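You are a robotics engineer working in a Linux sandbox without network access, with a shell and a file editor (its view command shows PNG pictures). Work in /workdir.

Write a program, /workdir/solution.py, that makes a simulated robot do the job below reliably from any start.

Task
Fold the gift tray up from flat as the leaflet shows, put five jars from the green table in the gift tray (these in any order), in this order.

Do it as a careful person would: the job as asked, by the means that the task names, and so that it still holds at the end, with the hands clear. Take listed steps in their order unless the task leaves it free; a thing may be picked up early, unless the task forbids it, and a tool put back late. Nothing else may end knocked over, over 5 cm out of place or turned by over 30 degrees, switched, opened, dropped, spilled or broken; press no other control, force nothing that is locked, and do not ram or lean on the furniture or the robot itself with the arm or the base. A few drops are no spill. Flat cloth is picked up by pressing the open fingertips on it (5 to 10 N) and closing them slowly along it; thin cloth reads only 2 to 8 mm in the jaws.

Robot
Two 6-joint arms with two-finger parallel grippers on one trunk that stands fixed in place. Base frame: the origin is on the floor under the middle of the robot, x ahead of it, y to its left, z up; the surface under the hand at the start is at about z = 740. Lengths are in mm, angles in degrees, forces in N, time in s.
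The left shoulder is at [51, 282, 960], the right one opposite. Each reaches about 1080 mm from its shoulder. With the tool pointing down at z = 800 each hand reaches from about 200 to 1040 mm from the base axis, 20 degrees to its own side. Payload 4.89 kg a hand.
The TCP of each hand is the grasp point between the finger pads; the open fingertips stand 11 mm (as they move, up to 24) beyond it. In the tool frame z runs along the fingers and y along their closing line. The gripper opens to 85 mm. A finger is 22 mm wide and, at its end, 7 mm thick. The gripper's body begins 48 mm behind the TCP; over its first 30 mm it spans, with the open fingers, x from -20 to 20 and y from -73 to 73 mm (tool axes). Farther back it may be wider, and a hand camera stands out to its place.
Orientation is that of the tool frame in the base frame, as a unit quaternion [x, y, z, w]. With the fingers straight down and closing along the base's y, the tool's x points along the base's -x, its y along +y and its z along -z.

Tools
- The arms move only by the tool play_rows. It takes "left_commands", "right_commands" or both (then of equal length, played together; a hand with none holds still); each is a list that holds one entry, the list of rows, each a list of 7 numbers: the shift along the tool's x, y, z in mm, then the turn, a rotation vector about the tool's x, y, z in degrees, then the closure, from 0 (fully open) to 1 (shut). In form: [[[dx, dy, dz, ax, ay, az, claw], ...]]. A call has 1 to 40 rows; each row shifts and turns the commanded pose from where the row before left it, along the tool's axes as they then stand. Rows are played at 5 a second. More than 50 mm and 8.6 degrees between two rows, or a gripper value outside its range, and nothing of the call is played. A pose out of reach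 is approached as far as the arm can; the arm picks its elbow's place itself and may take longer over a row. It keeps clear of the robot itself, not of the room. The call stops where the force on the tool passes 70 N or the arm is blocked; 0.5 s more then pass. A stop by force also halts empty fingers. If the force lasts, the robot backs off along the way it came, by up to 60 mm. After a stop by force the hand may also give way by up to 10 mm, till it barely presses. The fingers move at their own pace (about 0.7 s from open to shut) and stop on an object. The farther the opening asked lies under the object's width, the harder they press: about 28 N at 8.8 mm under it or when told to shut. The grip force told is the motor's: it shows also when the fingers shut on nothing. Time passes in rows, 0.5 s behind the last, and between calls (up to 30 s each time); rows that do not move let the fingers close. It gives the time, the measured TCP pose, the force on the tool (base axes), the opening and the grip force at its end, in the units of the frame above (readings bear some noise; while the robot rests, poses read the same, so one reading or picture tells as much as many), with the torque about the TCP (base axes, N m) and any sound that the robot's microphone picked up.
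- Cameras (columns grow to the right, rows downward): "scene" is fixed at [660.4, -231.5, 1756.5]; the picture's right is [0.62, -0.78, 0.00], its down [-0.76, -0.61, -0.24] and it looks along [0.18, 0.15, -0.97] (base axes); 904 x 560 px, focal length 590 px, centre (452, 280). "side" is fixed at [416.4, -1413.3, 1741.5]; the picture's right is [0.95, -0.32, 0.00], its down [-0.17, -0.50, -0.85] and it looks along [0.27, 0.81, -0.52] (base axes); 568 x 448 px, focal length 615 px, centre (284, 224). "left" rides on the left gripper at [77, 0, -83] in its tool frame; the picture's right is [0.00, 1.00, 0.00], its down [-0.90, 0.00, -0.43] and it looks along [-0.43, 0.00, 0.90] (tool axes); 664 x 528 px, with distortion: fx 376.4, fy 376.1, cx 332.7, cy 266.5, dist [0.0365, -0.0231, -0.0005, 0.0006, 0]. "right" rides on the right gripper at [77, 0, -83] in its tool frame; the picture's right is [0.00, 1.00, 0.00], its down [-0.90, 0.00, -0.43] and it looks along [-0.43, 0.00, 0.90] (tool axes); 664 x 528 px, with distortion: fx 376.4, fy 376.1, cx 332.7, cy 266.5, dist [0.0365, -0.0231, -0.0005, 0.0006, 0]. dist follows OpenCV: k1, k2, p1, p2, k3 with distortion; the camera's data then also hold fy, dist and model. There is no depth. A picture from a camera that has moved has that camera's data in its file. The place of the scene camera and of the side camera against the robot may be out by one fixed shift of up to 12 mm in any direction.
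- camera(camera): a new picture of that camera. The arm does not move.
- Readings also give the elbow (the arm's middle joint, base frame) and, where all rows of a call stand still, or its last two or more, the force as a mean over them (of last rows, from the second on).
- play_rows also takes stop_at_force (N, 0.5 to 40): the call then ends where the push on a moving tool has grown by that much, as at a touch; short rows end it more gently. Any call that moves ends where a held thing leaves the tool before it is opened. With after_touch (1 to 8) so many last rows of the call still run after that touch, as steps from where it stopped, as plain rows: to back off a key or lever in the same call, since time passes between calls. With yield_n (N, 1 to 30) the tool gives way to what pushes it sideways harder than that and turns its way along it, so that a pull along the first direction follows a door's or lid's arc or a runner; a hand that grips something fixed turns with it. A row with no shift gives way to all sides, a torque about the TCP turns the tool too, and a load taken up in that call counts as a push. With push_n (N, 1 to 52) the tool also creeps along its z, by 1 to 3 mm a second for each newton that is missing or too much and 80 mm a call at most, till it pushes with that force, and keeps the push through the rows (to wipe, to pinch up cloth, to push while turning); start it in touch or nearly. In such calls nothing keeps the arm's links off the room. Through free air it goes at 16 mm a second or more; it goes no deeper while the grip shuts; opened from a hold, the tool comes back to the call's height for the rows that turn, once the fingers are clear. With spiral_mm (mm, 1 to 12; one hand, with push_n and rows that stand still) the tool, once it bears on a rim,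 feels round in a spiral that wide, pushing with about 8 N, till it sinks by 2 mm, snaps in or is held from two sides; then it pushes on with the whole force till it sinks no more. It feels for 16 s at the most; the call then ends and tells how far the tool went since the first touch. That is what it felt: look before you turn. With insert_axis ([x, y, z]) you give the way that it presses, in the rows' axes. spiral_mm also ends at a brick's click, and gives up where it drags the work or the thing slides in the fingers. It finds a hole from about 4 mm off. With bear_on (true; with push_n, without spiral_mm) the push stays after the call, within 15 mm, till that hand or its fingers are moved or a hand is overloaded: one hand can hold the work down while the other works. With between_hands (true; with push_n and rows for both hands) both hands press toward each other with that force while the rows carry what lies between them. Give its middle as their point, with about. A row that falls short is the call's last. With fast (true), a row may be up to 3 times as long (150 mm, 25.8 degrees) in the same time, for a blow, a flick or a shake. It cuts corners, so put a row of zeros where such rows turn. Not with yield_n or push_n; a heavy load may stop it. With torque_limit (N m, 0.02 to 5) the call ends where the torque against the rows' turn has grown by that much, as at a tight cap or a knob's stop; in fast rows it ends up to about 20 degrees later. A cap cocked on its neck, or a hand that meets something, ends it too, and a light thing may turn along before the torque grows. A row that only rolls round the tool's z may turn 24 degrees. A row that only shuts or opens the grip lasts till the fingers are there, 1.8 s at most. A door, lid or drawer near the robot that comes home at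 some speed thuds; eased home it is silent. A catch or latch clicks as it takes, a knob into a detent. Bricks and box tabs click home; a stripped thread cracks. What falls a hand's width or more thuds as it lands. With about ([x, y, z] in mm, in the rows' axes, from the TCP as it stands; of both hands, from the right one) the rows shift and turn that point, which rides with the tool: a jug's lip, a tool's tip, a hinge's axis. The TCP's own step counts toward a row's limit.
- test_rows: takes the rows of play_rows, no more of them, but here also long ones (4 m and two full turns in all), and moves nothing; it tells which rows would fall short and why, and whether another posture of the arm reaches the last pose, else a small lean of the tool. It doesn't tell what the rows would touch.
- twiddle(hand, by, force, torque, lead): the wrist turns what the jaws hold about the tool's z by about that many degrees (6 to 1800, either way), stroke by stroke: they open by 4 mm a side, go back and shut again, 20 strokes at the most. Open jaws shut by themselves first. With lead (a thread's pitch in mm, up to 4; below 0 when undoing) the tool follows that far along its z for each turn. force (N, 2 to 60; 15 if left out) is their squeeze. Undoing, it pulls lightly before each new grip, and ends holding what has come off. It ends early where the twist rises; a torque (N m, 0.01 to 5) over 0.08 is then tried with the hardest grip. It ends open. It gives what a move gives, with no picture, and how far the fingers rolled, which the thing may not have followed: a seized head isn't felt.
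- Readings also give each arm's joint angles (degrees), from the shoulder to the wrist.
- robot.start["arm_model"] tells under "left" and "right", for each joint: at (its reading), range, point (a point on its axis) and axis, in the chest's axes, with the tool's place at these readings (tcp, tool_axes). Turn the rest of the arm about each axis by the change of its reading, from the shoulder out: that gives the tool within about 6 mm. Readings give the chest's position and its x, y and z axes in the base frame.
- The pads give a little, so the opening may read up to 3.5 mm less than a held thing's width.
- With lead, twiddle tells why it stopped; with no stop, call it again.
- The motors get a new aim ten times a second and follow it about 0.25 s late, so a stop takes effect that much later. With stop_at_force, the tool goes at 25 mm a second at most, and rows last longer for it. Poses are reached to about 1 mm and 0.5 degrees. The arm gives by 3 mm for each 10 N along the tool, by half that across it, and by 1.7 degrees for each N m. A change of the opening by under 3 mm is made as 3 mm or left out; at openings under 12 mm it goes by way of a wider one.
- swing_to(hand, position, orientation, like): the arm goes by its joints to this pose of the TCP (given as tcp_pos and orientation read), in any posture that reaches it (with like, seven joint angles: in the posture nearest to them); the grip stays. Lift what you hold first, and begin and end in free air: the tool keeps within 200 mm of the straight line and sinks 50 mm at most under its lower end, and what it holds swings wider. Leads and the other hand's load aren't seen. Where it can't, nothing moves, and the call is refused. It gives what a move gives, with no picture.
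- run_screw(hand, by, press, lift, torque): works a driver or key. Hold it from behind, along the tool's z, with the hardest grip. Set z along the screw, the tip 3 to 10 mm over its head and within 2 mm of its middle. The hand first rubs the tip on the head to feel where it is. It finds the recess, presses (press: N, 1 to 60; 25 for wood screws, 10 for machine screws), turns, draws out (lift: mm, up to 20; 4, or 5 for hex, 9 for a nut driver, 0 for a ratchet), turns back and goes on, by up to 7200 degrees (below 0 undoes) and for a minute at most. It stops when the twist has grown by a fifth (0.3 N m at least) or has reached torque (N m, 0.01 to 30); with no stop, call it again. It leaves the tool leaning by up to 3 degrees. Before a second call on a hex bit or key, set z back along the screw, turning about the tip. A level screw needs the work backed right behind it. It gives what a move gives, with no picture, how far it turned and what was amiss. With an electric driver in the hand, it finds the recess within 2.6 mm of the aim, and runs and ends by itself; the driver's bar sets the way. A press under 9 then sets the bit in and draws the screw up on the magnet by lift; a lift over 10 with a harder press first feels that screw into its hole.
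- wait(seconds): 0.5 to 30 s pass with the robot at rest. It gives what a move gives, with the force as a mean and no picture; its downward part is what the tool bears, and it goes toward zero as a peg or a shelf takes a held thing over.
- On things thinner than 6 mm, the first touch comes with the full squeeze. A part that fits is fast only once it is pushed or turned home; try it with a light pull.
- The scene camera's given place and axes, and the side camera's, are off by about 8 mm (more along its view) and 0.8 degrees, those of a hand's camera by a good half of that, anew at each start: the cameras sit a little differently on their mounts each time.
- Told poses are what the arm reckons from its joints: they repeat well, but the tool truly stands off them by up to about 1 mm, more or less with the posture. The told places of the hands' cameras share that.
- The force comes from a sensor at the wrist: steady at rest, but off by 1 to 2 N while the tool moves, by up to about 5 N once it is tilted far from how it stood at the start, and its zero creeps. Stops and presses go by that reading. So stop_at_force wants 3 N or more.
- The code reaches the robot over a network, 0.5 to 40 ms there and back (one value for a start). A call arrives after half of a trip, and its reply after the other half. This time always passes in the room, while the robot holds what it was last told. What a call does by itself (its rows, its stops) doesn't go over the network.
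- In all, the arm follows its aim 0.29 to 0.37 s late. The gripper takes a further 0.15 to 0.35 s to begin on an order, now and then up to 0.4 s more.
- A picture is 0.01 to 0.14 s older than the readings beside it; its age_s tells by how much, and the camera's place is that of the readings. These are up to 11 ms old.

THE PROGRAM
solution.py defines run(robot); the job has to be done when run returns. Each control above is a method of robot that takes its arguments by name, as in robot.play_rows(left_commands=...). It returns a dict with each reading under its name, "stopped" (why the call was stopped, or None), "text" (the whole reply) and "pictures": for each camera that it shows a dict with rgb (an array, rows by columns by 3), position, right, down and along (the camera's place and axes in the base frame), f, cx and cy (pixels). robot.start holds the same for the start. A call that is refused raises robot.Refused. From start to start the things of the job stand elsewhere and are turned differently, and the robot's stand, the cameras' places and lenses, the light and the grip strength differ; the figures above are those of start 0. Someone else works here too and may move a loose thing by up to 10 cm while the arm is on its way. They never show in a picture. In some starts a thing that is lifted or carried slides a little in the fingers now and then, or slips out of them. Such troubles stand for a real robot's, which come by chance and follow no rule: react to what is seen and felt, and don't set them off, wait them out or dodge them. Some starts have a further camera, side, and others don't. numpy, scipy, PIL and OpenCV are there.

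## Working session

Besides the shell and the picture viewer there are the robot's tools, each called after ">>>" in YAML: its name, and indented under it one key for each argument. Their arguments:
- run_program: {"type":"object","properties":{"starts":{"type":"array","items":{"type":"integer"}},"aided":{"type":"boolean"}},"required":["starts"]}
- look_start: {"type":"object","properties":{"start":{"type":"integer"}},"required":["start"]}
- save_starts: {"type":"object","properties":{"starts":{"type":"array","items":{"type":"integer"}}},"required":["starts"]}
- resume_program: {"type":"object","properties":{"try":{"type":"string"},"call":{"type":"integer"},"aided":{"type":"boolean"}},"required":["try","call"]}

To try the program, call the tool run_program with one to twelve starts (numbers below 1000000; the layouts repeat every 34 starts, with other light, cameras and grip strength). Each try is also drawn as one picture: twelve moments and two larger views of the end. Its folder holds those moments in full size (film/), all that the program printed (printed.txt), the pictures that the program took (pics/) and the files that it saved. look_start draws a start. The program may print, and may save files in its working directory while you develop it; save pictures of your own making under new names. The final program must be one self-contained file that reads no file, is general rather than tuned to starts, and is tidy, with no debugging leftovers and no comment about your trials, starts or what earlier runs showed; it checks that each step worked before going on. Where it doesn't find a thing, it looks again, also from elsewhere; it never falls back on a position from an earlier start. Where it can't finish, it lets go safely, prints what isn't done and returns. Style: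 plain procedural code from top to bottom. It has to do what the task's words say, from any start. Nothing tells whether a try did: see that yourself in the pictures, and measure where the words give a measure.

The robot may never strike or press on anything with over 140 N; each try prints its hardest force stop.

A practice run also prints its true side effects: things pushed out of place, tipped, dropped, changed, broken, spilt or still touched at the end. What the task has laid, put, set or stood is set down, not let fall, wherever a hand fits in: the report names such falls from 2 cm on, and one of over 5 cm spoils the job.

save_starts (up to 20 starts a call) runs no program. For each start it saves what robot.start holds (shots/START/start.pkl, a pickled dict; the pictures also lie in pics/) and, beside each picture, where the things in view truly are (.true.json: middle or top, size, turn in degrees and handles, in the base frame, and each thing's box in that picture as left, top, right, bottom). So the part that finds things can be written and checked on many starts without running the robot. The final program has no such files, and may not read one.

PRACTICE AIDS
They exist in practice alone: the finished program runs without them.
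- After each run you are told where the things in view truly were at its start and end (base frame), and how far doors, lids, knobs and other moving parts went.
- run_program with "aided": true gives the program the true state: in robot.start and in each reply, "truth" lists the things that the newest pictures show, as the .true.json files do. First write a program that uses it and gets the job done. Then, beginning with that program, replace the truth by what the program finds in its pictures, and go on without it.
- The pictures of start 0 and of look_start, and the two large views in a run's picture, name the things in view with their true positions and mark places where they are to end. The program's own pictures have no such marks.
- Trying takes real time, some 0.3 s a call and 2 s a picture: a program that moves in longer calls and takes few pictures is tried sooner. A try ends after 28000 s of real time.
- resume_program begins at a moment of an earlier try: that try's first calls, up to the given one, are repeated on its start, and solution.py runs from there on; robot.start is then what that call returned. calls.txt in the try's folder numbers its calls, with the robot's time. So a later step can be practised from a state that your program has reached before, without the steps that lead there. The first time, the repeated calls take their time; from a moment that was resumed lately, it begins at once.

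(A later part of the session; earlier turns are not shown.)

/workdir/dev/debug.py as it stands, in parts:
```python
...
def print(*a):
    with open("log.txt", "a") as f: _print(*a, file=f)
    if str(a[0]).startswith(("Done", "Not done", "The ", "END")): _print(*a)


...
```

```bash
cd /workdir && cmp solution.py runs/035_start123/solution.py && echo same_as_run && python3 -c "
from PIL import Image, ImageDraw
import glob
fs=sorted(glob.glob('runs/035_start*/film/11_*.png'))
ims=[Image.open(f).convert('RGB') for f in fs]
print([i.size for i in ims])
w,h=ims[0].size
s=640/w
W,H=640,int(h*s)
for k in range(2):
    M=Image.new('RGB',(W*3,H*2))
    for j,(f,i) in enumerate(list(zip(fs,ims))[k*6:k*6+6]):
        t=i.resize((W,H),Image.LANCZOS)
        ImageDraw.Draw(t).text((5,H-15),f.split('/')[1],fill=(255,255,0))
        M.paste(t,((j%3)*W,(j//3)*H))
    M.save(f'v/end035_{k}.png')
"
```

```text
same_as_run
[(640, 400), (640, 400), (640, 400), (640, 400), (640, 400), (640, 400), (640, 400), (640, 400), (640, 400), (640, 400), (640, 400), (640, 400)]
```

View /workdir/v/end035_0.png

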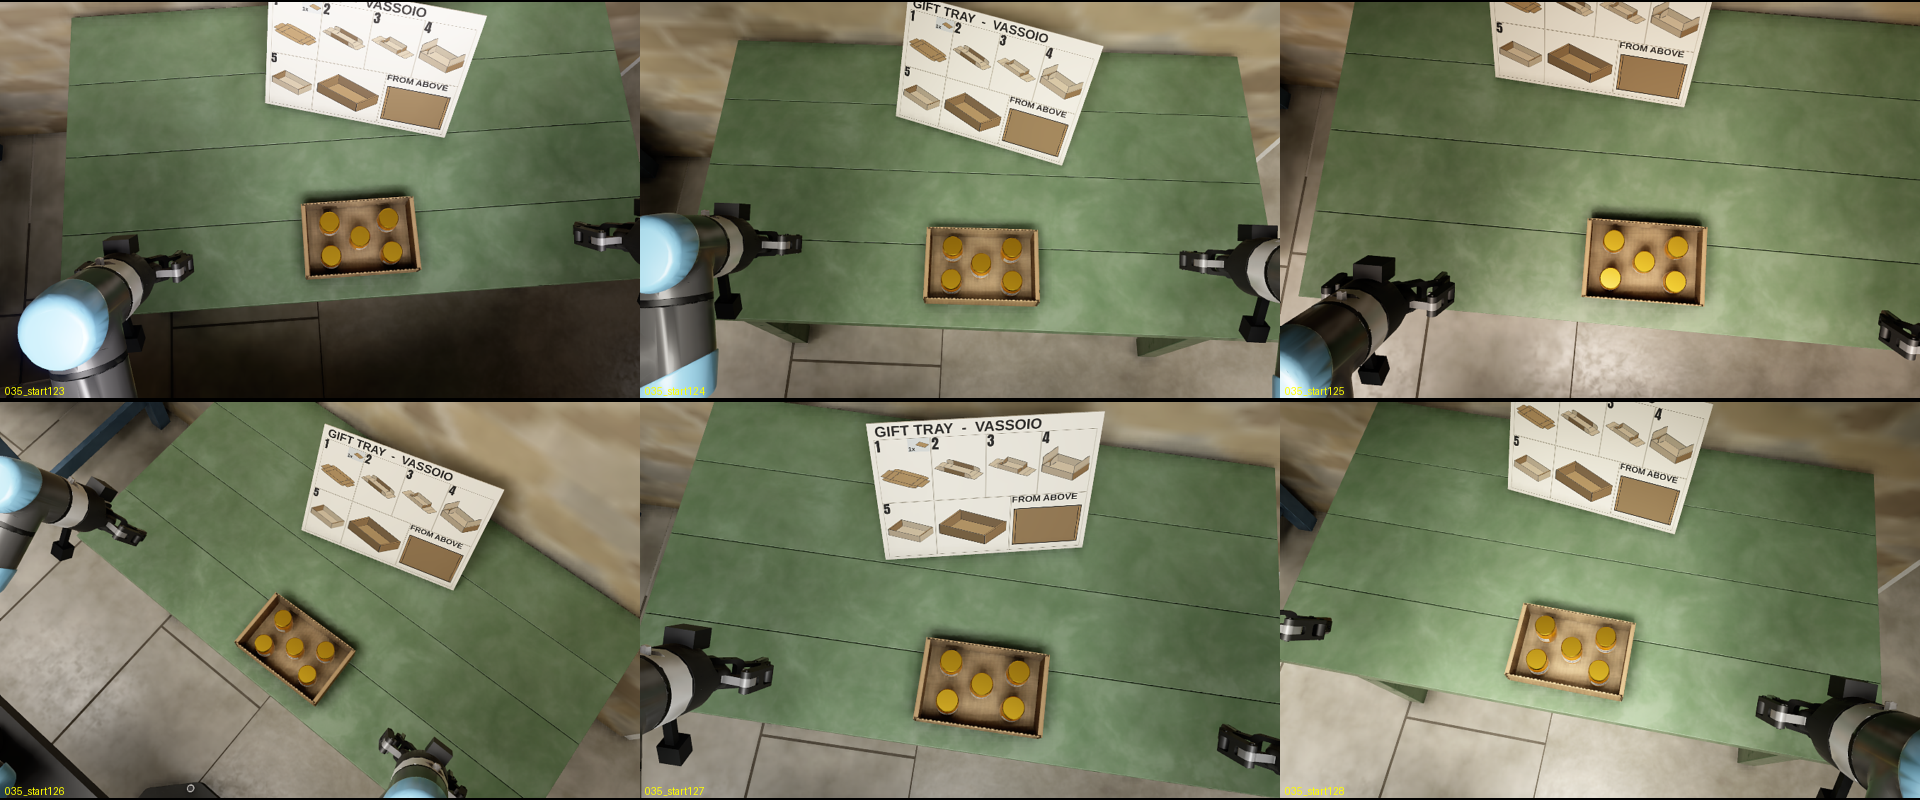

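View /workdir/v/end035_1.png

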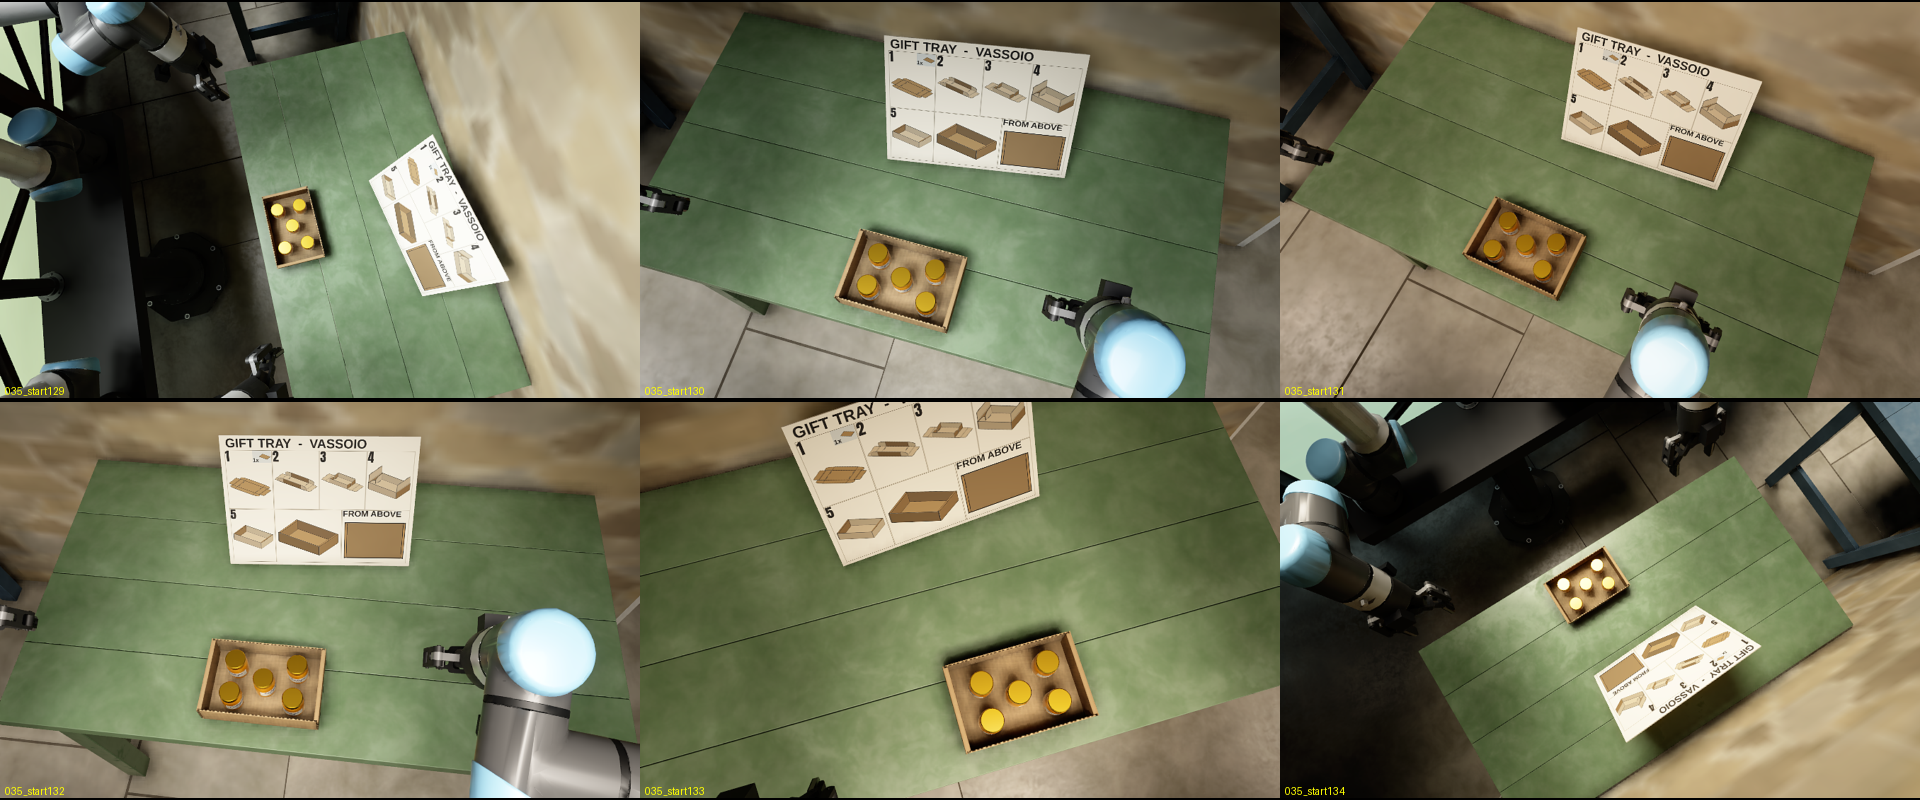

